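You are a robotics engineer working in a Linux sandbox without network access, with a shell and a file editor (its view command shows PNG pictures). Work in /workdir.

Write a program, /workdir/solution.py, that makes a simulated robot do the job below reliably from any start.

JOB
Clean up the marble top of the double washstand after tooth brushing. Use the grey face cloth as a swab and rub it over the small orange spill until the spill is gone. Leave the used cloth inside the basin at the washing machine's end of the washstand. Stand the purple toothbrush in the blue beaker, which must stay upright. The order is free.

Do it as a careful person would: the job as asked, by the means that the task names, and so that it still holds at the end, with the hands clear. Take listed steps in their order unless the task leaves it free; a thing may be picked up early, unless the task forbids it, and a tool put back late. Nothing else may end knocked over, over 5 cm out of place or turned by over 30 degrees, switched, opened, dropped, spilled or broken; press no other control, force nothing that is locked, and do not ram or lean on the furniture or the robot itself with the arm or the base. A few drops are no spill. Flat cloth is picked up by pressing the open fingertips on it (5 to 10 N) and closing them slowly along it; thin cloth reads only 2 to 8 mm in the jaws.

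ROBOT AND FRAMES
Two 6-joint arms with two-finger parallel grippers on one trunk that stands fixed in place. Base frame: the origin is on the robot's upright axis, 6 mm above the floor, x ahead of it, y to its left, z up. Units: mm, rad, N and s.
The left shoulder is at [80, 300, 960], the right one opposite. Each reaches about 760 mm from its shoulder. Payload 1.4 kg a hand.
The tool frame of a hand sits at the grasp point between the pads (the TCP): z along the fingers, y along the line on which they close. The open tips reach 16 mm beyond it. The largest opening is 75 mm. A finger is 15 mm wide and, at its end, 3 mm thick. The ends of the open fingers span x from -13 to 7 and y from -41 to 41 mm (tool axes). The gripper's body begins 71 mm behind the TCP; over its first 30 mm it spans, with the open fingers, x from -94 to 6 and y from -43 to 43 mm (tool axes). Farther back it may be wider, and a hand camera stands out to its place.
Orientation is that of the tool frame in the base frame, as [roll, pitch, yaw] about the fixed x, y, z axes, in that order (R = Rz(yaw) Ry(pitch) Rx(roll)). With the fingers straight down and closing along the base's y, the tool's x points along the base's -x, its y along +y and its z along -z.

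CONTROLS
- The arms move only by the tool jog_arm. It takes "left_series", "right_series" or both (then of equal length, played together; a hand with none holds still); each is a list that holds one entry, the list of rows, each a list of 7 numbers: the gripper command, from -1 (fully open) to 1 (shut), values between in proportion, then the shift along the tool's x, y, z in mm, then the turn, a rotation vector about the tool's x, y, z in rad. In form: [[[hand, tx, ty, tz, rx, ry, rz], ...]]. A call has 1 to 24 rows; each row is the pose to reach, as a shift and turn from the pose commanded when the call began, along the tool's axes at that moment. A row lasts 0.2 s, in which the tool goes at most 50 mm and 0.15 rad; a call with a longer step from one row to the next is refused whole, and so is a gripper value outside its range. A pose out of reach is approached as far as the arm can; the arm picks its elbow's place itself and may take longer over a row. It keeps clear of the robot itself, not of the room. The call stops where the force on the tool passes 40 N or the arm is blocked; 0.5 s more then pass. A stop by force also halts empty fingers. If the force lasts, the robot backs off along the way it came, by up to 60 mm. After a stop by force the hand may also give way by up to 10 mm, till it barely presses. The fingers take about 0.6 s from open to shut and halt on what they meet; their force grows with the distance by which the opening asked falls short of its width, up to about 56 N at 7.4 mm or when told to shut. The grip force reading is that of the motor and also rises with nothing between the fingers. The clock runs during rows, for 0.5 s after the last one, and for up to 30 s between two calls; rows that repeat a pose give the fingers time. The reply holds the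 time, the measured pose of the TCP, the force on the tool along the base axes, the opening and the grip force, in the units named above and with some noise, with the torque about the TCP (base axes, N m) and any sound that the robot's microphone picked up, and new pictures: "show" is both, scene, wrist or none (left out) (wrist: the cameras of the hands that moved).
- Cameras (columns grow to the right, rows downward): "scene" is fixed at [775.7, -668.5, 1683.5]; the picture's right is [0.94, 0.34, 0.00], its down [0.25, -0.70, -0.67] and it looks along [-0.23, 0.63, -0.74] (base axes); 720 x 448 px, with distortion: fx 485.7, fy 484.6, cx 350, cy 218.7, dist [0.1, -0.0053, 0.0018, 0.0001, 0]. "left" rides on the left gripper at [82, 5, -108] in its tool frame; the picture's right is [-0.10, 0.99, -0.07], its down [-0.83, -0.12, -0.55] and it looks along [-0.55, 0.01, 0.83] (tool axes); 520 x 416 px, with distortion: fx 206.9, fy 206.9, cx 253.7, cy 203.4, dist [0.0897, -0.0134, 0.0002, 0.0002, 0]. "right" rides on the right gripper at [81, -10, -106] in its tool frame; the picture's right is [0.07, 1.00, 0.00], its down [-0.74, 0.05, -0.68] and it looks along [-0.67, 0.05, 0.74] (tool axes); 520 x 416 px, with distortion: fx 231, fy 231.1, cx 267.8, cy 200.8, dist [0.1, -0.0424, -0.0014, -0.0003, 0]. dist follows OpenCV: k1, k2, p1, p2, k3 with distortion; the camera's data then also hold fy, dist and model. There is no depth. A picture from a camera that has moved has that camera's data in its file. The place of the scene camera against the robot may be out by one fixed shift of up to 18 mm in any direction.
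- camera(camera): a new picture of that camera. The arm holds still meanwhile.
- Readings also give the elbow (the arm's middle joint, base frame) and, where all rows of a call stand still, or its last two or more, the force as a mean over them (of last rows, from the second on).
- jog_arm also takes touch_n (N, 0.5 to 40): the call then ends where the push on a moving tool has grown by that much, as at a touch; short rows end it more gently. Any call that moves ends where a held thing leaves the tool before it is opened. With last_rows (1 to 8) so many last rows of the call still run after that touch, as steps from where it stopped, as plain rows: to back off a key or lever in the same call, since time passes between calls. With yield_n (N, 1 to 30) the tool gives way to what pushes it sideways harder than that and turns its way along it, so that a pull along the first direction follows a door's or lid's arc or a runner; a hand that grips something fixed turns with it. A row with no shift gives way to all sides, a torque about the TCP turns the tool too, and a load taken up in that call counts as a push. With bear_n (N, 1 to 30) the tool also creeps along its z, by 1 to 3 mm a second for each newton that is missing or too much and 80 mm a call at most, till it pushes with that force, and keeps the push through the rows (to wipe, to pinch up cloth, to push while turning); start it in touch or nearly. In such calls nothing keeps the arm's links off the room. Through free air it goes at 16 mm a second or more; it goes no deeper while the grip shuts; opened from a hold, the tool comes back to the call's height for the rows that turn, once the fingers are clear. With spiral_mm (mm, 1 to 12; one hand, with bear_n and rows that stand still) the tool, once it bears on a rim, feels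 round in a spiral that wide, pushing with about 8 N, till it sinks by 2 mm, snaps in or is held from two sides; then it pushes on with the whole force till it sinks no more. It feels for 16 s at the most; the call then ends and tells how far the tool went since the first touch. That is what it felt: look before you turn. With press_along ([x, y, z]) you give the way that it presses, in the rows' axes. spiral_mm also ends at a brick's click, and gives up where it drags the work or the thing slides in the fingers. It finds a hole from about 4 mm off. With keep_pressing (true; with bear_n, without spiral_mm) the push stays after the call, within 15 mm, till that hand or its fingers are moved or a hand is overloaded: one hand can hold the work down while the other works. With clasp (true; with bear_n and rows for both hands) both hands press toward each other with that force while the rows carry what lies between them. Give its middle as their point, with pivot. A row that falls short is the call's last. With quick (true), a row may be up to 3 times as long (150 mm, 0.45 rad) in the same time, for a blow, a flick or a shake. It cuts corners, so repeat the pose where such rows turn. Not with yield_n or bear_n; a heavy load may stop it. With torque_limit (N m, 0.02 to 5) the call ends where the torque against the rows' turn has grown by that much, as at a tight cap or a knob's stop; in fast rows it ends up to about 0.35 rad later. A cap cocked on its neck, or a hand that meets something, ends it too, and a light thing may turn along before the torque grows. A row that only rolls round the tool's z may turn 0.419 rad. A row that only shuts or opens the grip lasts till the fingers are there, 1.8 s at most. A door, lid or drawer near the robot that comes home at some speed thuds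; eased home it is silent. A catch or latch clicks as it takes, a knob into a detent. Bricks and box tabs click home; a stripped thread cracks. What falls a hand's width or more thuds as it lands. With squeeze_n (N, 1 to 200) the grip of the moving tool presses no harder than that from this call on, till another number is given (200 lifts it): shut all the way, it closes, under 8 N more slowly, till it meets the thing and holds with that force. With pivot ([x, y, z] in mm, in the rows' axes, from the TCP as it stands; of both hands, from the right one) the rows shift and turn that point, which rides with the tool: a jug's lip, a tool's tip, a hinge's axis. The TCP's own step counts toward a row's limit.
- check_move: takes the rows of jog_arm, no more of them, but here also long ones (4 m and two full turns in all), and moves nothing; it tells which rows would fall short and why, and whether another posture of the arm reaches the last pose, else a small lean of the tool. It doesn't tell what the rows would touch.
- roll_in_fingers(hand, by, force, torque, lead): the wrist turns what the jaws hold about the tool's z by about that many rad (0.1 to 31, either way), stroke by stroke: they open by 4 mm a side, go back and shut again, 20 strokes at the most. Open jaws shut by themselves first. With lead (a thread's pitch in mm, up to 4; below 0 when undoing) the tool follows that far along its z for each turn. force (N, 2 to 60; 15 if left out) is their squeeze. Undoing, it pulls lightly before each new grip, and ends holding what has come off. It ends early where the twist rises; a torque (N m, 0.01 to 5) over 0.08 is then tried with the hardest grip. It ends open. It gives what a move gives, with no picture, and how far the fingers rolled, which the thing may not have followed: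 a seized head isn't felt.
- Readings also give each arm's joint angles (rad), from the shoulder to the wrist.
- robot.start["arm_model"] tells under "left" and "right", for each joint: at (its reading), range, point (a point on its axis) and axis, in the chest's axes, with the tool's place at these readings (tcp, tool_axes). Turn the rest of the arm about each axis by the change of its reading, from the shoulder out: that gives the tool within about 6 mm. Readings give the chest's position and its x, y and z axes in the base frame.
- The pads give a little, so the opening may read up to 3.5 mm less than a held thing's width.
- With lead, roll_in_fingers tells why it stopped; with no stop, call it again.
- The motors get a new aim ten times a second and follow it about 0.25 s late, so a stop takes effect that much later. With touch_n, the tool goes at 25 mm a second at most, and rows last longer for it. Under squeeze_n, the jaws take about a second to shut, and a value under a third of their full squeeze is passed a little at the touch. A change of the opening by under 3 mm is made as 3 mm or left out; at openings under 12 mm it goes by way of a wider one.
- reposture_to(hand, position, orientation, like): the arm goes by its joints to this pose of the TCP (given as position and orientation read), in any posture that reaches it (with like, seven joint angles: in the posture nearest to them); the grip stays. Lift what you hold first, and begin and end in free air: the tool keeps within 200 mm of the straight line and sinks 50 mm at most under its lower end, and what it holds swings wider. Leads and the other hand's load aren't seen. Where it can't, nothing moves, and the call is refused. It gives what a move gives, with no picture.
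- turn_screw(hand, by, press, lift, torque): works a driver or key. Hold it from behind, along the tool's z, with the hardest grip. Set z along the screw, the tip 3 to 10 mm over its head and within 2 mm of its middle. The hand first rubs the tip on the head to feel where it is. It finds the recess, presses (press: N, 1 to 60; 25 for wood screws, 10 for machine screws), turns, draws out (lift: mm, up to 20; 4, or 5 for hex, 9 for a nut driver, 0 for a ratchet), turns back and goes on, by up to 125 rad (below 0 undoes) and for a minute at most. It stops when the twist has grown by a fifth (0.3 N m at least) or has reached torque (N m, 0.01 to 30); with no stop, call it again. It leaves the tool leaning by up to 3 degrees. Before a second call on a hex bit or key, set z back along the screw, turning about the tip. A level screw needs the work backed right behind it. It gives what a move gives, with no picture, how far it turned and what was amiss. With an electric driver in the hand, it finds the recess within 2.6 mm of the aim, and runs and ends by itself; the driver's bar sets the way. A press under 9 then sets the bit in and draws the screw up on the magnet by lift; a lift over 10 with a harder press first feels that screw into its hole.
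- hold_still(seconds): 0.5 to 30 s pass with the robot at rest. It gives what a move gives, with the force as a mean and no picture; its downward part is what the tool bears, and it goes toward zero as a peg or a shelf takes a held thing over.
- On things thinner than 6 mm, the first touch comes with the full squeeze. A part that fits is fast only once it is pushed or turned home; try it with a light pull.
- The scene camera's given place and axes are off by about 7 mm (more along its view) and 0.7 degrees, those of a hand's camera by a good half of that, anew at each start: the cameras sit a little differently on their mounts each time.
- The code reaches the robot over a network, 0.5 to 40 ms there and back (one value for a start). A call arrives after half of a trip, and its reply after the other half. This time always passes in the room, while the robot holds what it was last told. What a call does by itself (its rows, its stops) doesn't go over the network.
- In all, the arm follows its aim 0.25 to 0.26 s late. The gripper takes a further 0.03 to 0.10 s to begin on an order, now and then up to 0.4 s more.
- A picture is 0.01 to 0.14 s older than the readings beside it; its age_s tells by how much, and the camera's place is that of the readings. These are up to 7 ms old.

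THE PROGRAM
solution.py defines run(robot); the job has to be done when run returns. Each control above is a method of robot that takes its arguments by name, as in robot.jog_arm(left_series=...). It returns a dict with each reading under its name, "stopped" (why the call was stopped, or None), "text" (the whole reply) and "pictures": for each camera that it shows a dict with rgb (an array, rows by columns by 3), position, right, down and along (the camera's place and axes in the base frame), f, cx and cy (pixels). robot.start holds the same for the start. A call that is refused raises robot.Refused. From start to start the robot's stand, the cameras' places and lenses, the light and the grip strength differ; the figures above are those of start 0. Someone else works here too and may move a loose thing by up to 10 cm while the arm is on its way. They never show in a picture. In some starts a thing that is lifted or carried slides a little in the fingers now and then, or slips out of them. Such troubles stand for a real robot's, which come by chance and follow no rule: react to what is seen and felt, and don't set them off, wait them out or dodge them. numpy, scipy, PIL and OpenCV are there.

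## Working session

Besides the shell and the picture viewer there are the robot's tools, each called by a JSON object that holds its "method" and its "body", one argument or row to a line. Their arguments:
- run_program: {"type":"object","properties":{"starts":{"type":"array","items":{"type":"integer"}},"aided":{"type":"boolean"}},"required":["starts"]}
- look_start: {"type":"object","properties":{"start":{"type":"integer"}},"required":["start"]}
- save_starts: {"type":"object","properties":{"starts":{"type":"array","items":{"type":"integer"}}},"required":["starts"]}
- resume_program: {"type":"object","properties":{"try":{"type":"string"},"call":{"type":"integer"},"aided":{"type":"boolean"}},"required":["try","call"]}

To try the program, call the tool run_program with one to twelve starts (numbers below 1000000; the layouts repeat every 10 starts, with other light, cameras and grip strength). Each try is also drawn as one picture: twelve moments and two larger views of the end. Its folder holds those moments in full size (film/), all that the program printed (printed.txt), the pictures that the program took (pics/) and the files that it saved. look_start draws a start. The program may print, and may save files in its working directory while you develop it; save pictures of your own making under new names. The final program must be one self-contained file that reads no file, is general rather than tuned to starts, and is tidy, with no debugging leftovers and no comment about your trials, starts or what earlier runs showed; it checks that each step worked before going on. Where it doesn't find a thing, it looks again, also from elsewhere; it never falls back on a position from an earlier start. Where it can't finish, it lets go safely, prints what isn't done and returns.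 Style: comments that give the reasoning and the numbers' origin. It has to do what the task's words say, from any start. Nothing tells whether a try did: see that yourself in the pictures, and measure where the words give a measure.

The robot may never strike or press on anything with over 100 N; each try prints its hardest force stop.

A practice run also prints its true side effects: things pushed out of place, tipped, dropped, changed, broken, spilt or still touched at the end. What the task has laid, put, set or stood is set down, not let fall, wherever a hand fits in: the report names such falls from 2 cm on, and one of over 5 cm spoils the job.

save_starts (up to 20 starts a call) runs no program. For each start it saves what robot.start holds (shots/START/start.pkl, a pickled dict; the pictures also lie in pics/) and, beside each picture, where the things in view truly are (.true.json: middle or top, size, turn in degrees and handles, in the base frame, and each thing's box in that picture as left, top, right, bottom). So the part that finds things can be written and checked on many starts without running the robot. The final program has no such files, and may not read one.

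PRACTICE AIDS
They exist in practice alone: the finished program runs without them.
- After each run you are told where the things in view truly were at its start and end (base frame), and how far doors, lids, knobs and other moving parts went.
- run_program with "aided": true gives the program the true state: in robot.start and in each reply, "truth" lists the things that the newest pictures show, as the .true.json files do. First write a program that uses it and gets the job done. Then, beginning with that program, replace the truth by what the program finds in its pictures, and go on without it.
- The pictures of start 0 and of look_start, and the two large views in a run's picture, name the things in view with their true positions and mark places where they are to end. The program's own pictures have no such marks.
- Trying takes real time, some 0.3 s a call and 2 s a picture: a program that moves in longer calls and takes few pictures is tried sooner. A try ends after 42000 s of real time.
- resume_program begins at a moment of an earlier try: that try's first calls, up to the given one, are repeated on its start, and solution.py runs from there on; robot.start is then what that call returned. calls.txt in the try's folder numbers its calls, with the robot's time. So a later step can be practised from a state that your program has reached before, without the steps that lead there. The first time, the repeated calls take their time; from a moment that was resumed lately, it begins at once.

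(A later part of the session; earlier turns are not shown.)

```bash
cd /workdir && cat src/a_head.py src/b_see.py
```

```text
"""Clean up the washstand: brush into the beaker, spill wiped off, cloth into the basin.

The brush goes first, because it lies so near the spill that the swab would sweep it
off the top.  The arms are soft and their readings are off by some degrees, so every
fine move is aimed by what a camera sees beside the hand, and every height is felt.
Units are mm, rad and N, in the base frame unless a name or comment says otherwise.
"""
from collections import namedtuple
from contextlib import suppress
from itertools import product

import cv2
import numpy as np
from scipy.optimize import least_squares
from scipy.spatial.transform import Rotation

# Shapes of the things, measured in pictures.  Sizes may be off by some percent.
HANDLE_LENGTH = 110.0     # the purple part of the brush, from its butt to its neck
HANDLE_RADIUS = 6.0
BRISTLES_AT = 169.0       # from the butt to the middle of the bristles
NECK_AT = 122.0           # from the butt to where a finger clears both handle and head
BEAKER_HEIGHT = 105.0
BEAKER_RADII = (32.0, 39.5)   # at its foot and at its rim
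BEAKER_FLOOR = 5.0        # thickness of its bottom
RIM_HEIGHT = 22.0         # a basin's rim over the marble
BASIN_DEPTH = 121.0       # a basin's floor under the marble
DRAIN_RADIUS = 30.0
CLOTH_TINGE = 0.028       # about half of the purple that the cloth's grey has (see Picture)

# Where things are sought: ahead of the robot and within its reach, which leaves out
# their images in the mirror, and at any height that a washstand can have.
SEARCH_X = (270.0, 900.0)
SEARCH_Y = (-850.0, 650.0)
SEARCH_Z = (800.0, 930.0)

TIP = np.array([0.0, 0.0, 16.0])          # the fingertips in the tool frame
HAND_EYE = np.array([82.0, 0.0, -107.0])  # a hand's camera there
FREE_SIGHT = np.array([-0.28, 0.0, 0.96])     # its line of sight 17 degrees off the tips
FULL_GAP = 75.0
CLEARANCE = 130.0         # fingertips over the marble: a rim, a hanging cloth and some sag

AHEAD, LEFT, UP = np.eye(3)
FLAT = np.array([1.0, 1.0, 0.0])
FINGERS_DOWN = np.diag([-1.0, 1.0, -1.0])

Pose = namedtuple("Pose", "p R")          # place of the TCP, and the tool's axes as columns
Brush = namedtuple("Brush", "butt axis")  # end of the handle, and the way to the head
Cloth = namedtuple("Cloth", "middle shape")   # mean and covariance of the area it covers


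class Trouble(Exception):
    """A step did not work; the message says what was seen or felt."""


def unit(v):
    return np.asarray(v, float) / np.linalg.norm(v)


def length(v):
    return np.linalg.norm(v, axis=-1)


def turn(vector):
    return Rotation.from_rotvec(vector).as_matrix()


def turn_between(start, end):
    return Rotation.from_matrix(end @ start.T).as_rotvec()


def level_way(heading):
    return np.array([np.cos(heading), np.sin(heading), 0.0])


def heading_of(way):
    return np.arctan2(way[1], way[0])


def at_height(point, z):
    return np.array([point[0], point[1], z])


def attitude(heading, lean, roll=0.0):
    """Tool axes with the fingers leaning outward from straight down, toward heading."""
    return Rotation.from_euler("ZYZ", [heading, -lean, roll]).as_matrix() @ FINGERS_DOWN


def shifted(pose, by):
    return Pose(pose.p + by, pose.R)


def tip_at(point, axes):
    return Pose(point - axes @ TIP, axes)


def tip_of(pose):
    return pose.p + pose.R @ TIP


def circle(centre, radius, count=24):
    angles = np.arange(count) * 2 * np.pi / count
    return centre + radius * np.c_[np.cos(angles), np.sin(angles), np.zeros(count)]


def in_search(points):
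    x, y = points[..., 0], points[..., 1]
    return (SEARCH_X[0] < x) & (x < SEARCH_X[1]) & (SEARCH_Y[0] < y) & (y < SEARCH_Y[1])


# ------------------------------------------------------------------------------ seeing

class Picture:
    """A picture with its camera's geometry and colour maps that ignore shading.

    purple is log(red * blue) / 2 - log(green) and orange is log(red / blue).  Both are
    0 on marble and ceramic, because the colours are first balanced on these.  balls
    holds the robot as rows of x, y, z and radius, to tell what it hides.
    """

    def __init__(self, data, balls, gain=None):
        self.eye = np.array(data["position"], float)
        self.axes = np.array([data["right"], data["down"], data["along"]], float)
        self.lens = np.array([[data["f"], 0, data["cx"]],
                              [0, data.get("fy", data["f"]), data["cy"]], [0, 0, 1.0]])
        self.dist = np.array(data.get("dist", np.zeros(5)), float)
        self.balls = balls[length(balls[:, :3] - self.eye) > balls[:, 3] + 10]
        rgb = cv2.GaussianBlur(np.asarray(data["rgb"], np.float32), (0, 0), 0.8)
        self.size = np.array(rgb.shape[1::-1])
        self.gain = self.white_balance(rgb) if gain is None else gain
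        # Adding 6 grey levels calms the grain in the dark; clipped pixels have no colour.
        red, green, blue = np.moveaxis(np.log(rgb * self.gain + 6), 2, 0)
        sound = rgb.max(axis=2) < 248
        self.purple = ((red + blue) / 2 - green) * sound
        self.orange = (red - blue) * sound
        self.light = (red + green + blue) / 3
        # Blue is orange's opposite; the purple things are bluish too, and are taken out.
        self.blue = -self.orange - 2 * np.maximum(self.purple, 0)

    def white_balance(self, rgb):
        """Gains that turn the brighter half of the washstand's top grey."""
        pixels = np.mgrid[0:self.size[0]:4, 0:self.size[1]:4].reshape(2, -1).T
        points = self.on_level(pixels, np.mean(SEARCH_Z))
        # The near 180 mm of the search area may show the floor and the cupboard's doors.
        on_top = in_search(points) & (points[:, 0] > SEARCH_X[0] + 180) & self.shows(points)
        if on_top.sum() > 200:
            pixels = pixels[on_top]
        colours = rgb[pixels[:, 1], pixels[:, 0]] + 1
        colours = colours[colours.max(axis=1) < 248]
        grey = colours.mean(axis=1)
        return np.median((grey[:, None] / colours)[grey >= np.median(grey)], axis=0)

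    def pixels(self, points):
        """Where points show; those behind or far beside the lens come out at -1."""
        x, y, depth = np.moveaxis((points - self.eye) @ self.axes.T, -1, 0)
        x, y = x / np.maximum(depth, 1), y / np.maximum(depth, 1)
        k1, k2, p1, p2, k3 = self.dist
        r2 = x * x + y * y
        bend = 1 + r2 * (k1 + r2 * (k2 + r2 * k3))
        bent = np.stack([x * bend + 2 * p1 * x * y + p2 * (r2 + 2 * x * x),
                         y * bend + 2 * p2 * x * y + p1 * (r2 + 2 * y * y)], axis=-1)
        ahead = ((depth > 1) & (r2 < 3))[..., None]
        return np.where(ahead, bent * np.diag(self.lens)[:2] + self.lens[:2, 2], -1.0)

    def rays(self, pixels):
        pixels = np.asarray(pixels, float)
        plain = cv2.undistortPoints(pixels.reshape(-1, 1, 2).copy(), self.lens, self.dist)
        rays = np.c_[plain[:, 0], np.ones(len(plain))] @ self.axes
        return (rays / length(rays)[:, None]).reshape(pixels.shape[:-1] + (3,))

    def on_level(self, pixels, z):
        rays = self.rays(pixels)
        return self.eye + rays * (z - self.eye[2]) / np.minimum(rays[..., 2:], -1e-3)

    def pixel_size(self, points):
        return (points - self.eye) @ self.axes[2] / self.lens[0, 0]

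    def pixel_area(self, points):
        """The area of a level surface that one pixel covers at these points."""
        height = np.abs(self.eye[2] - points[..., 2])
        return self.pixel_size(points) ** 3 * self.lens[0, 0] / np.maximum(height, 1)

    def sample(self, image, points):
        where = self.pixels(points).astype(np.float32)
        values = cv2.remap(image, where.reshape(len(where), -1, 2), None, cv2.INTER_LINEAR)
        return values.reshape(where.shape[:-1])

    def shows(self, points):
        """Whether each point is inside the picture and not behind the robot."""
        where = self.pixels(points)
        inside = np.all((where > 1) & (where < self.size - 2), axis=-1)
        sight, centres = points - self.eye, self.balls[:, :3] - self.eye
        far = length(sight)[..., None]
        along = (sight / far) @ centres.T
        within = length(centres) ** 2 - along ** 2 < self.balls[:, 3] ** 2
        return inside & ~np.any(within & (along > 0) & (along < far), axis=-1)


def blobs(mask, least):
    """The pixels of each connected patch that has at least so many."""
    count, labels, stats, _ = cv2.connectedComponentsWithStats(mask.astype(np.uint8))
    return [np.argwhere(labels == i)[:, ::-1] for i in range(1, count)
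            if stats[i, cv2.CC_STAT_AREA] >= least]


def level_grid(centre, reach, step):
    """A square of points round centre, for a view from above at a known scale."""
    steps = np.arange(-reach, reach + step / 2, step)
    x, y = np.meshgrid(steps, steps, indexing="ij")
    return centre + np.stack([x, y, np.zeros_like(x)], axis=-1)


def best(rated):
    """The thing with the lowest cost among (cost, thing) pairs, or None."""
    return min(rated, key=lambda pair: pair[0])[1] if rated else None


def find_spill(picture, top):
    """The middle of the spill: a compact orange patch with grey marble all round it.

    The wooden floor is as orange, but its patches border on the robot or are far larger.
    """
    found = []
    for blob in blobs(picture.orange > 0.2, 25):      # the spill has 0.4 to 0.9
        points = picture.on_level(blob, top)
        areas = picture.pixel_area(points)
        middle = np.average(points, axis=0, weights=areas)
        radius = length(points - middle).max()
        if not (in_search(middle) and areas.sum() > 500 and radius < 65):
            continue
        ring = circle(middle, radius + 12)
        marble = picture.shows(ring) & (np.abs(picture.sample(picture.orange, ring)) < 0.12)
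        if marble.mean() > 0.7:
            found.append((-areas.sum() * marble.mean(), middle))
    return best(found)


def find_stains(picture, middle):
    """Offsets from middle of what is still orange; None if the place is hidden.

    The spill's lobes reach 40 mm out, so the ring beyond them gives the marble's colour.
    """
    grid = level_grid(middle, 56, 2)
    grid = grid[length(grid - middle) < 56]
    if not picture.shows(grid).all():
        return None
    orange = picture.sample(picture.orange, grid)
    marble = np.median(orange[length(grid - middle) > 42])
    return grid[orange > marble + 0.075] - middle     # veins and grain reach 0.07


def find_handle(picture, top):
    """Butt and neck end of the lying brush's handle: a thin purple bar with a head."""
    found = []
    # The handle has 0.25 to 0.6 of purple and the cloth 0.05; reddish wood is orange too.
    for blob in blobs((picture.purple > 0.13) & (picture.orange < 0.05), 30):
        cut_off = blob.min() == 0 or (blob == picture.size - 1).any()
        strength = picture.purple[blob[:, 1], blob[:, 0]]
        points = picture.on_level(blob[strength > 0.5 * np.percentile(strength, 90)],
                                  top + HANDLE_RADIUS)
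        middle = points.mean(axis=0)
        if not in_search(middle) or len(points) < 20:
            continue
        axis = np.linalg.svd(points - middle, full_matrices=False)[2][0]
        along = (points - middle) @ axis
        excess = np.ptp(along) / HANDLE_LENGTH - 1
        # A 12 mm bar spreads by 3.5 mm plus blur; the 65 mm soap bottle by about 19 mm.
        spread = np.std((points - middle) @ np.cross(UP, axis))
        if spread > 8 or not (-0.65 if cut_off else -0.3) < excess < 0.3:
            continue
        ends = middle + np.outer([along.min(), along.max()], axis)
        lead = head_evidence(picture, ends[1], axis) - head_evidence(picture, ends[0], -axis)
        if abs(lead) > 0.04:
            found.append((abs(excess), ends if lead > 0 else ends[::-1]))
    return best(found)


def head_evidence(picture, end, axis):
    """How clearly a pale neck and lilac bristles show beyond this end of a handle."""
    patch = level_grid(end + axis * (BRISTLES_AT - HANDLE_LENGTH) + 5 * UP, 16, 2)
    lilac = np.percentile(picture.sample(picture.purple, patch), 90)
    along, across = np.meshgrid(np.arange(8, 40, 4), np.arange(-14, 15, 2), indexing="ij")
    strip = end + along[..., None] * axis + across[..., None] * np.cross(UP, axis)
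    profile = picture.sample(picture.light, strip).mean(axis=0)
    ridge = profile[5:-5].max() - max(profile[:5].min(), profile[-5:].min())
    return min(lilac, 0.15) + 0.3 * np.clip(ridge, 0, 0.3)


def find_brush(picture, top):
    """The lying brush, reckoned from the handle's neck end, next to which the fingers go."""
    ends = find_handle(picture, top)
    if ends is None:
        return None
    axis = unit(ends[1] - ends[0])
    return Brush(ends[1] - HANDLE_LENGTH * axis, axis)


def find_beaker(picture, top):
    """The middle of the rim of an upright beaker, fitted to a blue patch's outline."""
    ways = circle(np.zeros(3), 1.0, 20)[:, :2].T
    shape = np.r_[circle(np.zeros(3), BEAKER_RADII[0], 36),
                  circle(BEAKER_HEIGHT * UP, BEAKER_RADII[1], 36)]
    found = []
    for blob in blobs(picture.blue > 0.16, 250):      # the beaker has 0.4 to 0.7
        seed = picture.on_level(blob.mean(axis=0), top + BEAKER_HEIGHT / 2)
        if not in_search(seed):
            continue
        extent, scale = (blob @ ways).max(axis=0), picture.pixel_size(seed)

        def misfit(foot, extent=extent, scale=scale):
            outline = (picture.pixels(foot + shape) @ ways).max(axis=0)
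            # The foot is only loosely tied to the top: the camera's pitch may be off.
            return np.r_[(outline - extent) * scale, 0.15 * (foot[2] - top)]

        fit = least_squares(misfit, at_height(seed, top), loss="soft_l1", f_scale=1.5)
        error = np.abs(fit.fun[:-1]).mean()
        if error < 3.0 and abs(fit.x[2] - top) < 90:      # a pixel, and some percent of size
            found.append((error, fit.x + BEAKER_HEIGHT * UP))
    return best(found)


def holds_brush(picture, rim):
    """Whether a pale neck cuts into the blue of the beaker's mouth.

    A 6.5 mm neck that reaches a third of the way across covers 4 % of it.
    """
    mouth = level_grid(rim, 30, 1.5)
    mouth = mouth[length(mouth - rim) < 30]
    blue = picture.sample(picture.blue, mouth)
    return picture.shows(mouth).all() and np.mean(blue < np.percentile(blue, 75) / 2) > 0.04


def cloth_mask(picture, used):
    """The cloth's grey has a purple tinge; once used, it has orange stains.

    Left out are the blurred edges of truly purple things and the grain of black ones.
    """
    purple = cv2.GaussianBlur(picture.purple, (0, 0), 2)
    orange = cv2.GaussianBlur(picture.orange, (0, 0), 2)
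    mask = purple + 0.1 * np.maximum(orange - 0.08, 0) > CLOTH_TINGE
    mask &= (orange > -0.17) & (orange < (0.3 if used else 0.1))
    mask &= cv2.dilate(purple * (orange < 0), np.ones((15, 15))) < 0.13
    mask &= picture.light > np.median(picture.light) - 1.2
    return cv2.morphologyEx(mask.astype(np.uint8), cv2.MORPH_OPEN, np.ones((5, 5)))


def find_cloth(picture, level, used):
    """The middle of the cloth, taken to lie at about that level, and its covariance."""
    found = []
    for blob in blobs(cloth_mask(picture, used), 150):
        points = picture.on_level(blob, level)
        keep = picture.shows(points) & in_search(points)
        if keep.mean() < 0.4:
            continue
        areas = picture.pixel_area(points[keep])
        middle = np.average(points[keep], axis=0, weights=areas)
        spread = np.average(length(points[keep] - middle), weights=areas)
        tinge = np.median(picture.purple[blob[keep, 1], blob[keep, 0]])
        # Spread out it covers 17000 mm2, crumpled as little as a tenth of that.  The
        # lilac soap bottle has twice its tinge.
        if 1500 < areas.sum() < 30000 and spread < 75 and tinge < 0.09:
            shape = np.cov(points[keep].T, aweights=areas)
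            found.append((-areas.sum() * (tinge - CLOTH_TINGE), Cloth(middle, shape)))
    return best(found)


def find_drain(picture, top):
    """The drain of the basin at the washing machine's end: a dark disc in smooth ceramic.

    The robot faces the washstand from between its basins, with the machine on its right.
    """
    step = 3.0
    grid = level_grid(np.array([np.mean(SEARCH_X), SEARCH_Y[0] / 2, top - BASIN_DEPTH]),
                      -SEARCH_Y[0] / 2, step)
    light = picture.sample(picture.light, grid)
    radius = length(level_grid(np.zeros(3), 2 * DRAIN_RADIUS, step))

    def mean_over(image, inner, outer):
        band = ((radius >= inner * DRAIN_RADIUS) & (radius <= outer * DRAIN_RADIUS))
        return cv2.filter2D(image.astype(np.float32), -1, band / band.sum())

    ceramic = mean_over(light, 1.4, 1.9)
    rough = np.sqrt(np.maximum(mean_over(light ** 2, 1.4, 1.9) - ceramic ** 2, 0))
    score = ceramic - mean_over(light, 0.0, 1.0) - 2 * rough
    score[mean_over(picture.shows(grid), 0.0, 1.5) < 0.99] = 0
    # The beaker's inside is a dark disc too, but a blue one.
    score[mean_over(picture.sample(picture.blue, grid), 0.0, 1.5) > 0.1] = 0
    score[~in_search(grid)] = 0
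    peak = np.unravel_index(np.argmax(score), score.shape)
    return grid[peak] if score[peak] > 0.2 else None      # at least a fifth darker


def match_handle(picture, brush):
    """How well a held brush shows near where it is expected, and where its butt shows.

    A bar like the handle's last 70 mm is shifted across the line of sight, by as much as
    cameras and arm may be off, till it is most purple against its two flanks and against
    the air beyond its end.  The flanks keep it off the broad lilac soap bottle.
    """
    sight, step = unit(brush.butt - picture.eye), 1.5
    across = np.cross(sight, brush.axis)
    shown, across = max(70 * length(across), 15), unit(across)
    offsets = level_grid(np.zeros(3), 132, step)
    grid = brush.butt + offsets[..., :2] @ np.array([np.cross(across, sight), across])
    purple = picture.sample(np.clip(picture.purple * (picture.orange < 0.05), 0, 0.5), grid)
    x, y, _ = np.moveaxis(level_grid(np.zeros(3), 72, step), 2, 0)
    bar, left, right, end, beyond = (
        cv2.filter2D(purple, -1, part / part.sum())
        for part in ((x > x0) & (x < x1) & (abs(y - y0) < 4) for x0, x1, y0 in (
            (0, shown, 0), (0, shown, 14), (0, shown, -14), (0, 15, 0), (-15, 0, 0))))
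    score = np.minimum(bar - np.maximum(left, right), 2 * (end - beyond)) + end - beyond
    score[length(offsets) > 60] = 0
    peak = np.unravel_index(np.argmax(score), score.shape)
    return score[peak], grid[peak]
```

```bash
cd /workdir && cat src/c_arm.py
```

```text
# ------------------------------------------------------------------------------ moving

class Linkage:
    """One arm's geometry, from robot.start["arm_model"].

    A turret carries three parallel hinges (shoulder, elbow, wrist); the last two axes
    cross in one point, the wrist's centre.  So each pose has one posture, in closed form.
    """
    JOINTS = [0, 1, 3, 4, 5, 6]       # the model's third joint is fixed

    def __init__(self, model, chest):
        self.points = np.array(model["point"])[self.JOINTS] + chest
        self.hinges = np.array([unit(model["axis"][i]) for i in self.JOINTS])
        self.angles = np.array(model["at"])[self.JOINTS]
        self.limits = np.array(model["range"])[self.JOINTS]
        self.tool = Pose(np.array(model["tcp"]) + chest, np.array(model["tool_axes"]).T)
        self.turret, shoulder, elbow, wrist, swivel, flange = self.points
        centre = swivel + self.hinges[4] * ((flange - swivel) @ self.hinges[4])
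        self.centre = self.tool.R.T @ (centre - self.tool.p)
        self.shoulder = (length((shoulder - self.turret) * FLAT), shoulder[2])
        self.links = length(np.array([elbow - shoulder, wrist - elbow, centre - wrist]))
        mirror = np.sign(self.hinges[0, 2])
        self.signs = np.array([mirror, 1, 1, 1, -mirror, -mirror])
        self.zero = self.angles - self.signs * self.bends(self.tool)

    def bends(self, pose):
        """The geometric angles of the joints for a pose, or None if it is too far."""
        upper, fore, last = self.links
        x, y, z = pose.p + pose.R @ self.centre - self.turret * FLAT
        heading = np.arctan2(y, x)
        hand = turn(-heading * UP) @ pose.R @ FINGERS_DOWN
        pitch, swivel, roll = Rotation.from_matrix(hand).as_euler("YXZ")
        out = np.hypot(x, y) - self.shoulder[0] + last * np.sin(pitch)
        up = z - self.shoulder[1] + last * np.cos(pitch)
        cosine = (out ** 2 + up ** 2 - upper ** 2 - fore ** 2) / (2 * upper * fore)
        if abs(cosine) > 1:
            return None
        elbow = np.arccos(cosine)
        shoulder = np.arctan2(out, up) - np.arctan2(fore * np.sin(elbow), upper + fore * cosine)
        return np.array([heading, shoulder, elbow, np.pi + pitch - shoulder - elbow, swivel, roll])

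    def posture(self, pose):
        bends = self.bends(pose)
        return None if bends is None else self.zero + self.signs * bends

    def slack(self, *poses):
        """The least angle that the poses leave to a joint's limit or a straight elbow."""
        least = np.inf
        for pose in poses:
            posture = self.posture(pose)
            if posture is None:
                return -1.0
            least = min(least, *(posture - self.limits[:, 0]), *(self.limits[:, 1] - posture),
                        posture[2] - self.zero[2] - 0.25)
        return least

    def forward(self, posture):
        """The tool's pose and the joints' places in a posture."""
        points, axes = np.r_[self.points, [self.tool.p]], self.tool.R
        for i in reversed(range(6)):
            swing = turn(self.hinges[i] * (posture[i] - self.angles[i]))
            points[i + 1:] = points[i] + (points[i + 1:] - points[i]) @ swing.T
            axes = swing @ axes
        return Pose(points[6], axes), points[:6]


def hand_balls(pose, opening):
    """The hand as balls (x, y, z, radius): tapering fingers, body, wrist and camera."""
    balls = [[-44, 0, -130, 36], [-44, 0, -166, 42], [20, 0, -122, 10], [88, 0, -116, 20]]
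    for side in (-1, 1):
        balls += [[x, side * (opening / 2 + y), z, radius] for x, y, z, radius in
                  ((-1, 2, 9, 7), (-5, 6, -8, 11), (-11, 11, -28, 16), (-18, 17, -50, 22))]
        balls += [[x, side * 22, -86, 30] for x in (-22, -66)]
    balls = np.array(balls, float)
    return np.c_[pose.p + balls[:, :3] @ pose.R.T, balls[:, 3]]


def arm_balls(linkage, posture, opening):
    """A whole arm as balls; its links and motors are about 90 mm thick."""
    pose, joints = linkage.forward(posture)
    centres = np.r_[np.linspace(joints[1], joints[2], 6), np.linspace(joints[2], joints[3], 6),
                    [joints[4]]]
    return np.r_[np.c_[centres, np.full(len(centres), 48.0)], hand_balls(pose, opening)]


class Arm:
    """One arm.  Moves count from its last command, which the soft arm trails by up to a
    centimetre, so that command is kept as aim beside the measured pose."""

    def __init__(self, robot, side, readings):
        self.robot, self.side, self.readings = robot, side, readings
        self.linkage = Linkage(readings["arm_model"][side], np.array(readings["chest position"]))
        self.aim, self.gap = self.pose, FULL_GAP
        # High and drawn in, a hand is clear of the washstand and of the other arm.
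        self.home = Pose(self.linkage.turret * [1, 1.1, 0] + [220, 0, 1080], attitude(0, 0.35))

    def read(self, name):
        return np.array(self.readings[f"{self.side}_{name}"])

    @property
    def pose(self):
        axes = Rotation.from_euler("xyz", self.read("orientation")).as_matrix()
        return Pose(self.read("position"), axes)

    @property
    def opening(self):
        return self.read("gripper_width")

    def balls(self):
        return arm_balls(self.linkage, self.read("joint angles")[Linkage.JOINTS], self.opening)

    def heading(self, point):
        return heading_of(point - self.linkage.turret)

    def reaches(self, pose, *shifts):
        """Whether the pose, also when shifted so, leaves the joints 3 degrees to spare."""
        return self.linkage.slack(pose, *(shifted(pose, by) for by in shifts)) > 0.05

    def choose(self, poses, *shifts):
        """The first of the poses that is in reach."""
        for pose in poses:
            if self.reaches(pose, *shifts):
                return pose
        raise Trouble(f"a place is out of the {self.side} arm's reach")

    def upright_at(self, point, roll, *shifts):
        """The pose with the fingertips at point that leans no more than the reach needs."""
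        return self.choose((tip_at(point, attitude(self.heading(point), lean, roll))
                            for lean in np.arange(0, 1.2, 0.03)), *shifts)

    def above(self, pose, z):
        """The pose with its fingertips raised to z, leaning outward if the reach needs it."""
        tip = at_height(tip_of(pose), z)
        hinge = np.cross(level_way(self.heading(tip)), UP)
        return self.choose(tip_at(tip, turn(lean * hinge) @ pose.R)
                           for lean in np.arange(0, 1, 0.05))

    def viewpoint(self, target, distance, floor, other):
        """The steepest pose that shows the target just beside the fingers, with these above
        floor and the arm a hand's width from the other one."""
        others = other.balls()

        def free(pose):
            if tip_of(pose)[2] < floor or not self.reaches(pose):
                return False
            own = arm_balls(self.linkage, self.linkage.posture(pose), FULL_GAP)[:, None]
            return np.min(length(own[..., :3] - others[:, :3]) - own[..., 3] - others[:, 3]) > 60

        poses = (Pose(target - axes @ (HAND_EYE + far * FREE_SIGHT), axes)
                 for far in distance + np.arange(0, 300, 30)
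                 for axes in (attitude(self.heading(target), lean)
                              for lean in np.arange(-0.1, 1.3, 0.05)))
        return self.choose(filter(free, poses))

    def play(self, poses, gaps=None):
        """Go through the poses, one a row and 24 a call, with the fingers at these gaps."""
        rows = list(zip(poses, [self.gap] * len(poses) if gaps is None else gaps))
        for first in range(0, len(rows), 24):
            part, (origin, axes) = rows[first:first + 24], self.aim
            series = [np.r_[1 - 2 * gap / FULL_GAP, (pose.p - origin) @ axes,
                            turn_between(axes, pose.R) @ axes].tolist() for pose, gap in part]
            reply = self.robot.jog_arm(show="none", **{f"{self.side}_series": [series]})
            self.readings.update(reply)
            self.aim, self.gap = part[-1]
            if reply["stopped"] or "out of reach" in reply["text"]:
                self.retake_aim()
                raise Trouble(reply["stopped"] or f"the {self.side} arm fell short")

    def retake_aim(self):
        """A call that ends early leaves the command unknown: command the measured pose."""
        self.aim = self.pose
        with suppress(self.robot.Refused):
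            self.readings.update(self.robot.reposture_to(
                hand=self.side, position=self.read("position").tolist(),
                orientation=self.read("orientation").tolist(),
                like=self.read("joint angles").tolist()))

    def path(self, goal, step):
        """Rows to the goal: straight, or joint by joint where that line is out of reach.

        Both kinds stay well under a row's limits of 50 mm and 0.15 rad.
        """
        start, swing = self.aim, turn_between(self.aim.R, goal.R)
        count = int(max(length(goal.p - start.p) / step, length(swing) / 0.12)) + 1
        poses = [Pose(start.p + share * (goal.p - start.p), turn(share * swing) @ start.R)
                 for share in np.arange(1, count + 1) / count]
        ends = self.linkage.posture(start), self.linkage.posture(goal)
        if self.linkage.slack(*poses) > 0.02 or any(end is None for end in ends):
            return poses
        between = np.linspace(*ends, 2 * count + 1)[1:-1]
        return [self.linkage.forward(posture)[0] for posture in between] + [goal]

    def move(self, goal, step=35.0, gap=None):
        self.gap = self.gap if gap is None else gap
        self.play(self.path(goal, step))

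    def grip(self, gap, rows=3):
        """Ease the fingers to a gap over so many rows; at 0 they squeeze fully."""
        self.play([self.aim] * (rows + 1), [*np.linspace(self.gap, gap, rows + 1)[1:], gap])

    def rise_to(self, z):
        if tip_of(self.pose)[2] < z - 10:
            self.move(self.above(Pose(self.pose.p, self.aim.R), z), step=20)

    def sink(self):
        """Aim 8 mm lower, worth about 4 N.  Gives how far the hand followed, and its push."""
        before = self.pose.p[2]
        self.play([shifted(self.aim, -8 * UP)] * 3)     # rows at rest give a mean force
        return before - self.pose.p[2], self.read("mean force")[2]

    def feel_down(self, depth):
        """Sink till the fingers bear on something.

        The joints' friction alone can stall the hand or read as a few newtons, so a
        touch needs both signs at once, or a push beyond all friction.
        """
        for _ in range(int(depth / 8) + 3):
            sunk, push = self.sink()
            if sunk < 3 and push > 4.5 or push > 15:
                return
        raise Trouble("the fingers met nothing where a surface was seen")

    def press(self, force):
        """Sink on from a touch till the push reads so much; about 2 N of it is friction."""
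        for _ in range(4):
            if self.read("mean force")[2] < force:
                self.sink()
```

```bash
cd /workdir && cat src/d_job.py
```

```text
class Body:
    """Both arms and all cameras, and the best knowledge of the marble's height."""

    def __init__(self, robot):
        readings = dict(robot.start)
        self.robot = robot
        self.left, self.right = self.arms = [Arm(robot, side, readings)
                                             for side in ("left", "right")]
        self.top = np.mean(SEARCH_Z)      # good for pointing a camera; measured later
        self.gains = {}

    def other(self, arm):
        return self.right if arm is self.left else self.left

    def picture(self, camera):
        """A new picture.  A camera's colour cast is fixed, so its first balance is kept."""
        data = self.robot.camera(camera=camera)["pictures"][camera]
        balls = np.vstack([arm.balls() for arm in self.arms])
        picture = Picture(data, balls, self.gains.get(camera))
        self.gains[camera] = picture.gain
        return picture

    def over(self, arm, pose):
        return arm.above(pose, self.top + CLEARANCE)

    def travel(self, arm, goal, gap=None):
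        arm.rise_to(self.top + CLEARANCE)
        arm.move(goal, gap=gap)

    def approach(self, arm, touch):
        """Come down on a pose from above and stop 40 mm short, as its height is unsure."""
        self.travel(arm, self.over(arm, touch))
        arm.move(shifted(touch, 40 * UP), step=15)

    def rest(self, *arms):
        for arm in arms:
            if length(arm.aim.p - arm.home.p) > 1:
                self.travel(arm, arm.home)

    def look(self, arm, target, distance):
        """A picture of the target from an empty hand; the other makes room if it is open.

        A pixel covers 1 mm from 240 mm away; a whole basin shows from 380 mm.
        """
        other = self.other(arm)
        if other.gap > 0:
            self.rest(other)
        self.travel(arm, arm.viewpoint(target, distance, self.top + CLEARANCE, other), FULL_GAP)
        return self.picture(arm.side)

    def overviews(self):
        """Pictures of the top: from the scene camera, then from all round each hand."""
        self.rest(*self.arms)
        yield self.picture("scene")
        for arm in (self.right, self.left):
            for heading, reach in product((0.0, 0.6, -0.6), (400.0, 600.0)):
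                spot = at_height(arm.linkage.turret + reach * level_way(heading), self.top)
                yield self.look(arm, spot, 380)

    def seek(self, name, find, confirm=lambda found: found):
        """The first thing that find makes out in an overview and that confirm accepts."""
        for picture in self.overviews():
            with suppress(Trouble):
                return confirm(seen(find(picture, self.top), name))
        raise Trouble(f"no camera finds the {name}")


def seen(found, name):
    if found is None:
        raise Trouble(f"the {name} is not to be seen")
    return found


def blend(near, far):
    """One place from two views.  A few degrees put either up to 40 mm off, each in its own
    way, so take their mean; where they differ by more, trust the near one."""
    return near + np.clip((far - near) / 2, -25, 25)


# ------------------------------------------------------------------------------ the job

def hold(axis):
    """The brush in the tool's frame, with its neck just inside the fingertips."""
    return Brush(TIP - [0, 0, HANDLE_RADIUS] - NECK_AT * axis, axis)


class BrushWork:
    """Standing the toothbrush in the beaker, bristles up.

    The fingers take it across its neck, which stays above the rim.  Swinging the hand
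    from upright to level then hangs it butt down, as low as the beaker's floor.
    """
    FLOOR = BEAKER_FLOOR - BEAKER_HEIGHT - 8      # from the rim; the arm stops 8 mm short
    GAP = 38.0                                    # wider fingers would overstep the top's edge

    def __init__(self, body):
        self.body = body
        self.arm = self.grasp = self.rim = None
        self.held = None                          # the brush in the tool's frame

    def in_hand(self):
        return self.held is not None and self.arm.gap == 0 and self.arm.opening > 3

    def stand(self):
        if not self.in_hand():
            self.pick_up()
        self.lower(self.line_up())

    def stands(self):
        """Whether the beaker is seen upright with the brush in it."""
        if self.held is None or self.in_hand():
            return False
        self.arm.rise_to(self.body.top + BRISTLES_AT)
        pictures = self.body.look(self.arm, self.rim - 30 * UP, 350), self.body.picture("scene")
        rims = [(picture, find_beaker(picture, self.body.top)) for picture in pictures]
        return any(rim is not None and holds_brush(picture, rim) for picture, rim in rims)

    def put_back(self):
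        """Lay a brush that is still held down where it was taken."""
        if self.in_hand():
            self.body.rest(self.body.other(self.arm))
            self.arm.move(self.waiting())
            self.arm.move(shifted(self.grasp, 35 * UP))
            self.arm.feel_down(60)
            self.arm.grip(self.GAP)

    def hanging(self, arm, held, out, up):
        """The pose that hangs the butt so far beyond and above the middle of the rim.

        The head slants toward the robot, to come to rest on the near side of the rim.  More
        slant gives more reach, up to the 0.55 rad of the beaker's diagonal.
        """
        heading = arm.heading(self.rim)
        butt = self.rim + out * level_way(heading) + up * UP
        plumb = np.arctan2(-held.axis[0], -held.axis[2])
        return arm.choose(Pose(butt - axes @ held.butt, axes) for axes in (
            attitude(heading, plumb + slant) for slant in np.arange(0.25, 0.58, 0.05)))

    def waiting(self):
        """The pose that hangs the brush between the basins and leaves the beaker in view."""
        pose = self.hanging(self.arm, self.held, -170, 50)
        return self.arm.choose([shifted(pose, (self.rim - pose.p) * LEFT), pose])

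    def plan(self, brush, arms):
        """The arm and the pose that take the brush most squarely and reach the beaker.

        The wrist can't point straight down far from the shoulder, so the hand may tilt
        along the brush (0.25 rad makes it level at the beaker), sway across it, or be
        skewed against it, which the closing fingers straighten.
        """
        neck = brush.butt + NECK_AT * brush.axis - HANDLE_RADIUS * UP
        angles = sorted(product(np.arange(-0.15, 0.5, 0.1), *[np.arange(-0.4, 0.45, 0.1)] * 2),
                        key=lambda a: abs(a[0] - 0.22) + 2.2 * abs(a[1]) + 2 * abs(a[2]))
        # The beaker's place is still unsure by 25 mm; keep that much reach if possible.
        for spare, (tilt, sway, skew), arm in product((25, 0), angles, arms):
            heading = heading_of(brush.axis) + skew
            grasp = tip_at(neck, turn(sway * level_way(heading)) @ attitude(heading, -tilt))
            if arm.reaches(grasp, 35 * UP):
                with suppress(Trouble):
                    for out, up in product((spare, -spare), (50, self.FLOOR)):
                        self.hanging(arm, hold(level_way(heading) @ grasp.R), out, up)
                    return arm, grasp
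        raise Trouble("the toothbrush lies out of reach")

    def inspect(self, brush):
        """See the brush from near by, and gauge the top's height by how long it looks."""
        body = self.body
        middle = brush.butt + BRISTLES_AT / 2 * brush.axis
        arm = min(body.arms, key=lambda arm: length(middle - arm.linkage.turret))
        picture = body.look(arm, middle, 240)
        butt, end = seen(find_handle(picture, body.top), "toothbrush")
        drop = (picture.eye[2] - butt[2]) * HANDLE_LENGTH / length(end - butt)
        if self.grasp is None:                    # after a grasp, the felt height is better
            body.top = picture.eye[2] - drop - HANDLE_RADIUS
        return seen(find_brush(picture, body.top), "toothbrush")

    def pick_up(self):
        body = self.body
        rim = body.seek("beaker", find_beaker)
        brush = body.seek("toothbrush", find_brush, self.inspect)
        self.rim = at_height(rim, body.top + BEAKER_HEIGHT)
        arm, grasp = self.plan(brush, body.arms)
        body.rest(body.other(arm))
        brush, grasp = self.take_neck(arm, grasp)
        # The jaws have turned the brush into their own plane, the tool's x and z.
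        self.arm, self.grasp = arm, grasp
        self.held = hold(unit(brush.axis @ arm.pose.R * [1, 0, 1]))
        # Lift it away from the top's edge, as far as the reach allows.
        arm.move(arm.choose(shifted(grasp, 35 * UP + far * AHEAD) for far in (20, 10, 0)), step=15)
        if not self.in_hand():
            raise Trouble("the toothbrush did not come up with the fingers")

    def take_neck(self, arm, grasp):
        """Close the fingers on the neck.  Returns the brush and the grasp as last seen.

        The brush may be moved at any time, so the hand looks from just above it, and once
        more with the fingers down on both sides of it.
        """
        body = self.body
        bias = np.zeros(3)                        # makes up for where the fingers skid to
        for _ in range(5):
            arm.move(shifted(grasp, 35 * UP), gap=self.GAP)
            brush = seen(find_brush(body.picture(arm.side), body.top), "toothbrush")
            before, grasp = grasp, self.plan(brush, [arm])[1]
            if length((grasp.p - before.p) * FLAT) > self.GAP / 2:
                continue
            arm.move(shifted(grasp, 25 * UP + bias))
            arm.feel_down(60)
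            body.top = min(ball[2] - ball[3] for ball in hand_balls(arm.pose, arm.opening))
            brush = seen(find_brush(body.picture(arm.side), body.top), "toothbrush")
            grasp = self.plan(brush, [arm])[1]
            miss = (tip_of(arm.pose) - tip_of(grasp)) * FLAT
            # The neck must be well inside the gap, and is about 14 mm longer than a finger
            # is wide.  It reads 5 mm; more is a corner of head or handle, a loose hold.
            if length(miss) < 12 and abs(miss @ brush.axis) < 7:
                arm.grip(0)
                if 3 < arm.opening < 6.8:
                    return brush, grasp
                arm.grip(self.GAP)
            arm.move(shifted(arm.pose, 35 * UP))
            if length(miss) < self.GAP / 2:
                bias -= miss / 2
        raise Trouble("the fingers did not close on the toothbrush's neck")

    def carried(self, held):
        place, axes = self.arm.pose
        return Brush(place + axes @ held.butt, axes @ held.axis)

    def views(self):
        """The beaker as the scene camera and the free hand see it.

        That hand watches from far enough to leave the other one room, and steps aside
        where it may hide the beaker or the brush from the scene camera.
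        """
        body, helper = self.body, self.body.other(self.arm)
        scene = body.picture("scene")
        if not all(scene.shows(circle(self.rim + up * UP, 55)).all() for up in (-90, -25, 40)):
            body.rest(helper)
            scene = body.picture("scene")
        return {"scene": scene, helper.side: body.look(helper, self.rim, 480)}

    def line_up(self):
        """Bring the butt over the rim's middle.  Returns the rim as each camera saw it."""
        body, arm = self.body, self.arm
        body.rest(body.other(arm))
        arm.move(self.waiting(), step=25)
        rims = [rim for rim in (find_beaker(picture, body.top) for picture in self.views().values())
                if rim is not None]
        self.rim = at_height(np.mean(seen(rims or None, "beaker"), axis=0),
                             body.top + BEAKER_HEIGHT)
        # The butt's height is unsure at first; later, only the arm's sag needs room.
        for up in (50, 25, 25, 25, 25):
            arm.move(self.hanging(arm, self.held, 0, up), step=20)
            offset, rims = self.gauge(self.views())
            self.rim = self.carried(self.held).butt - offset
            if up < 50 and length(offset * FLAT) < 8:     # of the 30 mm that the mouth allows
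                return rims
        raise Trouble("the toothbrush does not come over the beaker")

    def gauge(self, views):
        """The butt's offset from the rim's middle; also learns if it has swung in the jaws.

        A camera's place is too unsure to aim by, but its error cancels between a butt and
        a rim in one picture.  That holds across its line of sight, so two cameras give
        the whole offset.
        """
        fits = []
        for swing in np.arange(-0.9, 0.91, 0.075):
            held = hold(turn([0, swing, 0]) @ self.held.axis)
            matches = [match_handle(picture, self.carried(held)) for picture in views.values()]
            # A clear handle scores 0.3 or more; in doubt, the smaller swing wins.
            fits.append((0.1 * abs(swing) - sum(score for score, _ in matches), (held, matches)))
        held, matches = best(fits)
        # The estimate so far is good to about 15 mm, a picture to 4 mm across its sight.
        rims, weights = {}, [np.eye(3) * 4 / 15]
        offsets = [weights[0] @ (self.carried(held).butt - self.rim)]
        for (camera, picture), (score, butt) in zip(views.items(), matches):
            rim = find_beaker(picture, self.body.top)
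            if rim is not None and score > 0.15 and picture.shows(butt - 10 * UP):
                sight = unit(butt - picture.eye)
                weights.append(np.eye(3) - np.outer(sight, sight))
                offsets.append(weights[-1] @ (butt - rim))
                rims[camera] = rim
        seen(rims or None, "toothbrush over the beaker")
        self.held = held
        return np.linalg.lstsq(np.vstack(weights), np.hstack(offsets), rcond=None)[0], rims

    def lower(self, rims):
        """Set the butt on the beaker's floor and let go, unless the beaker has shifted."""
        body, arm = self.body, self.arm
        above = arm.aim
        try:
            # With the butt 10 mm beyond the middle, the slanting handle clears the rim.
            arm.move(self.hanging(arm, self.held, 10, self.FLOOR), step=12)
            for camera, before in rims.items():
                rim = find_beaker(body.picture(camera), body.top)
                if rim is not None and length((rim - before) * FLAT) > 25:
                    raise Trouble("the beaker has moved from under the toothbrush")
            # Take the push off first, or the soft arm would spring down on to the rim.
            arm.move(Pose(arm.pose.p + 3 * UP, arm.aim.R))
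        except Trouble:
            arm.move(above, step=15)
            raise
        arm.grip(34, rows=4)                      # still narrow enough to guide its tipping
        # Up before back: fingers that drag over the rim would tip the beaker.
        arm.move(shifted(arm.aim, 35 * UP - 10 * arm.aim.R[:, 2]), step=20)
        arm.move(shifted(arm.aim, 30 * UP - 70 * arm.aim.R[:, 2]))


class ClothWork:
    """Wiping the spill and leaving the cloth in the basin, with the hand on that side."""
    ROLL = 1.5        # turns the camera and the gripper's body away from rim and tap
    ASIDE = 55.0      # from the drain: its stopper would shut under the fingers' push

    def __init__(self, body):
        self.body, self.arm = body, body.right
        self.drain = self.pinch = self.spill = None
        self.post = self.watched = None           # the left hand's view of the spill
        self.stains = np.zeros((0, 3))            # what is left of the spill, as offsets
        self.used = False

    def in_hand(self):
        """Cloth reads 2 to 8 mm in the jaws, but a thin fold may read nothing: then look."""
        arm = self.arm
        if self.pinch is None or arm.gap > 0:
            return False
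        if arm.opening > 1:
            return True
        picture = self.body.picture(arm.side)
        below = level_grid(tip_of(arm.pose) - 15 * UP, 20, 2)
        return picture.sample(cloth_mask(picture, self.used), below).mean() > 0.25

    def inspect_spill(self, far):
        body = self.body
        self.watched = seen(find_spill(body.look(body.left, far, 300), body.top), "spill")
        self.post = body.left.aim
        return blend(self.watched, far)

    def inspect_drain(self, far):
        near = find_drain(self.body.look(self.arm, far, 380), self.body.top)
        return blend(seen(near, "drain"), far)

    def inspect_cloth(self, far):
        return seen(self.on_top(self.body.look(self.arm, far.middle, 260), self.body.top), "cloth")

    def on_top(self, picture, top):
        """The cloth on the marble or the rim; what is lilac farther back is the soap."""
        cloth = find_cloth(picture, top + RIM_HEIGHT / 2, self.used)
        return cloth if cloth is not None and cloth.middle[0] < self.drain[0] else None

    def in_basin(self):
        """The cloth if it is seen on the basin's floor, which spans 160 by 240 mm."""
        cloth = find_cloth(self.body.look(self.arm, self.drain, 380), self.drain[2] + 15, self.used)
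        return cloth if cloth is not None and length(cloth.middle - self.drain) < 120 else None

    def floor_pose(self, offset):
        """The pose that touches the basin's floor and can be reached from straight above."""
        return self.arm.upright_at(self.drain + offset, self.ROLL, (BASIN_DEPTH + RIM_HEIGHT) * UP)

    def bed(self):
        """Where the cloth is put down; the floor's middle is a little before the drain."""
        return self.floor_pose(self.ASIDE * LEFT - 30 * AHEAD)

    def pinch_pose(self, cloth):
        """Where to pinch on the top: a little to the robot's side of the cloth's middle.

        Draped over the basin's rim, the cloth has its middle on the rim's slope, where
        the fingers would skid; half its spread nearer, it lies on the flat ledge.  The
        fingers close along that ledge, unless the cloth is too far for that.
        """
        point = cloth.middle - 0.6 * cloth.shape[0] / np.sqrt(cloth.shape[0, 0])
        with suppress(Trouble):
            return self.arm.choose((tip_at(point, attitude(0, lean))
                                    for lean in np.arange(0, 0.35, 0.03)), 45 * UP)
        return self.arm.upright_at(point, 0, 45 * UP)

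    def hover(self):
        """Bring the open fingers over the cloth.  Returns the pose that touches it."""
        body, arm = self.body, self.arm
        cloth = None if self.pinch is None else self.in_basin()     # it may have fallen in
        if cloth is not None:
            ahead, left, _ = cloth.middle - self.drain
            pinch = self.floor_pose([ahead, np.copysign(max(abs(left), self.ASIDE), left), 10])
            body.approach(arm, pinch)
            return pinch
        cloth = body.seek("cloth", self.on_top, self.inspect_cloth)
        for _ in range(3):                        # it may be moved while the hand comes
            body.approach(arm, self.pinch_pose(cloth))
            before, cloth = cloth, seen(self.on_top(body.picture(arm.side), body.top), "cloth")
            if length(cloth.middle - before.middle) < 20:
                break
        return self.pinch_pose(cloth)

    def gather(self):
        """Close the fingers in stages, renewing the push that a flattening fold takes away."""
        for gap in (50, 25, 0):
            self.arm.press(9)                     # within the 5 to 10 N that cloth needs
            with suppress(Trouble):               # a fold that gives way reads as a loss
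                self.arm.grip(gap)
        self.arm.grip(0, rows=1)

    def pick_up(self):
        body, arm = self.body, self.arm
        if self.drain is None:                    # now, while the hand's camera is free
            self.drain = body.seek("drain", find_drain, self.inspect_drain)
        self.pinch = self.hover()
        arm.move(shifted(self.pinch, 20 * UP))
        arm.feel_down(80)
        self.gather()
        if arm.opening < 1:                       # once more, while it is still pinned down
            arm.grip(FULL_GAP)
            self.gather()
        # Lift it away from the top's edge.
        arm.move(body.over(arm, shifted(self.pinch, 35 * AHEAD)), step=20)
        if not self.in_hand():
            raise Trouble("the cloth did not come up with the fingers")

    def wipe(self):
        """One pass: press the cloth on and rub in a spiral that ends in the middle."""
        body, arm = self.body, self.arm
        if self.spill is None:
            self.spill = body.seek("spill", find_spill, self.inspect_spill)
        if not self.in_hand():
            self.pick_up()
        body.rest(body.left)
        # The spill's radius is about 30 mm and its place is unsure by about 15 mm.
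        middle, radius = self.spill, 45
        if len(self.stains):
            middle, radius = self.spill + self.stains.mean(axis=0), 35
        way = level_way(arm.heading(middle))
        touch = arm.upright_at(middle, self.ROLL, 40 * UP, radius * way, radius * way - 30 * UP)
        body.approach(arm, touch)
        if not self.in_hand():
            raise Trouble("the cloth was lost on the way to the spill")
        arm.feel_down(70)
        arm.press(7)
        # Leaning fingers skid outward under the push; aim that much nearer.
        pressed = shifted(arm.aim, (middle - tip_of(arm.pose)) * FLAT)
        # 16 rows make a turn: two turns outward, one round, and inward by 10 mm a turn.
        radii = np.interp(np.arange(120), [0, 32, 48, 119], [0, radius, radius, 0])
        self.used = True
        arm.play([shifted(pressed, r * level_way(row * np.pi / 8)) for row, r in enumerate(radii)])

    def wiped(self):
        """Whether the left hand sees bare marble from where it saw the spill before."""
        body = self.body
        if not self.used:
            return False
        body.travel(self.arm, body.over(self.arm, self.bed()))
        body.travel(body.left, self.post)
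        self.stains = seen(find_stains(body.picture("left"), self.watched), "wiped marble")
        return len(self.stains) < 3               # under 10 mm2 is grain

    def stow(self):
        if not self.in_hand():
            self.pick_up()
        self.set_down(self.bed(), draw=-30 * LEFT)

    def set_down(self, touch, draw):
        """Feel the ground, draw the cloth along just above the stopper's 13 mm, let go."""
        body, arm = self.body, self.arm
        body.rest(body.left)
        body.approach(arm, touch)
        arm.feel_down(80)
        ground = arm.pose.p[2]
        for _ in range(6):
            if arm.pose.p[2] < ground + 13:
                arm.move(shifted(arm.aim, 10 * UP))
        arm.move(shifted(arm.aim, draw), step=10)
        arm.grip(40, rows=4)
        arm.rise_to(body.top + RIM_HEIGHT)

    def stowed(self):
        return self.pinch is not None and not self.in_hand() and self.in_basin() is not None

    def put_back(self):
        """Lay a cloth that is still held down where it was taken, a little off the edge."""
        if self.in_hand():
            self.set_down(shifted(self.pinch, 20 * AHEAD), draw=np.zeros(3))


def run(robot):
    body = Body(robot)
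    brush, cloth = BrushWork(body), ClothWork(body)

    def attempt(action, *arguments):
        try:
            return action(*arguments)
        except (Trouble, robot.Refused) as trouble:
            print(f"Trouble: {trouble}.")
            return None

    def achieve(work, check, tries):
        """Work till the check passes.  Each try begins from what is then seen and held."""
        for _ in range(tries):
            if attempt(check):
                return True
            attempt(work)
        return attempt(check)

    if not achieve(brush.stand, brush.stands, 6):
        print("Not done: the toothbrush is not seen standing in the beaker.")
        attempt(brush.put_back)
    if not achieve(cloth.wipe, cloth.wiped, 8):
        print("Not done: the spill is not seen to be gone.")
    if not achieve(cloth.stow, cloth.stowed, 3):
        print("Not done: the cloth is not seen in the basin.")
        attempt(cloth.put_back)
    for arm in body.arms:
        attempt(body.rest, arm)
```

{"method": "run_program", "body": {
  "starts": [60]
}}

```text
start 60: the program ran to its end; ended at 243 s after 167 calls; force stops 0; side effects: none; picture: runs/019_start60/film.png
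truly, at the start (base frame, mm): grey face cloth middle [441.0, -315.0, 862.0], its own corners [[398.0, -251.0, 824.0], [398.0, -382.0, 823.0], [509.0, -373.0, 871.0], [502.0, -244.0, 871.0]], 75% lying open; right basin top [654.0, -308.0, 738.0], turned -87.0 degrees; toothbrush middle [410.0, 174.0, 867.0], turned -89.0 degrees; rinsing beaker middle [739.0, 83.0, 912.0], turned -72.0 degrees; right basin stopper middle [674.0, -307.0, 751.0], slid to 15.0 (shut 0.0, open 15.0); top vanity drawer middle [576.0, 68.0, 745.0], slid to 0.0 (shut 0.0, open 336.0); left basin stopper middle [637.0, 462.0, 751.0], slid to 15.0 (shut 0.0, open 15.0); right basin tap lever middle [806.0, -322.0, 1000.0], turned to -0.0 degrees (shut 0.0, open 28.0)
truly, at the end (base frame, mm): grey face cloth middle [665.0, -278.0, 749.0], its own corners [[626.0, -318.0, 738.0], [704.0, -337.0, 737.0], [669.0, -211.0, 744.0], [647.0, -230.0, 740.0]], 39% lying open; right basin top [654.0, -308.0, 738.0], turned -87.0 degrees; toothbrush middle [716.0, 84.0, 952.0], turned 166.0 degrees; rinsing beaker middle [739.0, 83.0, 912.0], turned -72.0 degrees
truly, parts that move: right basin stopper slides from 0 (shut) to 15 (open) mm: 15 at the start, 15 to 15 on the way, 15 at the end; top vanity drawer slides from 0 (shut) to 336 (open) mm: 0 at the start, 0 to 0 on the way, 0 at the end; left basin stopper slides from 0 (shut) to 15 (open) mm: 15 at the start, 15 to 15 on the way, 15 at the end; right basin tap lever turns from 0 (shut) to 28 (open) degrees: -0 at the start, -0 to -0 on the way, -0 at the end; second vanity drawer slides from 0 (shut) to 336 (open) mm: 0 at the start, 0 to 0 on the way, 0 at the end; left basin tap lever turns from 0 (shut) to 28 (open) degrees: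 -0 at the start, -0 to -0 on the way, -0 at the end; lavender soap pump slides from 0 (shut) to 12 (open) mm: -0 at the start, -0 to -0 on the way, -0 at the end; left basin tap head turns from -60 (shut) to 60 (open) degrees: 58 at the start, 58 to 58 on the way, 58 at the end
Trouble: stopped in row 4 (left hand): the held thing left the tool; the commanded pose is now the measured one.
Trouble: the cloth did not come up with the fingers.
```

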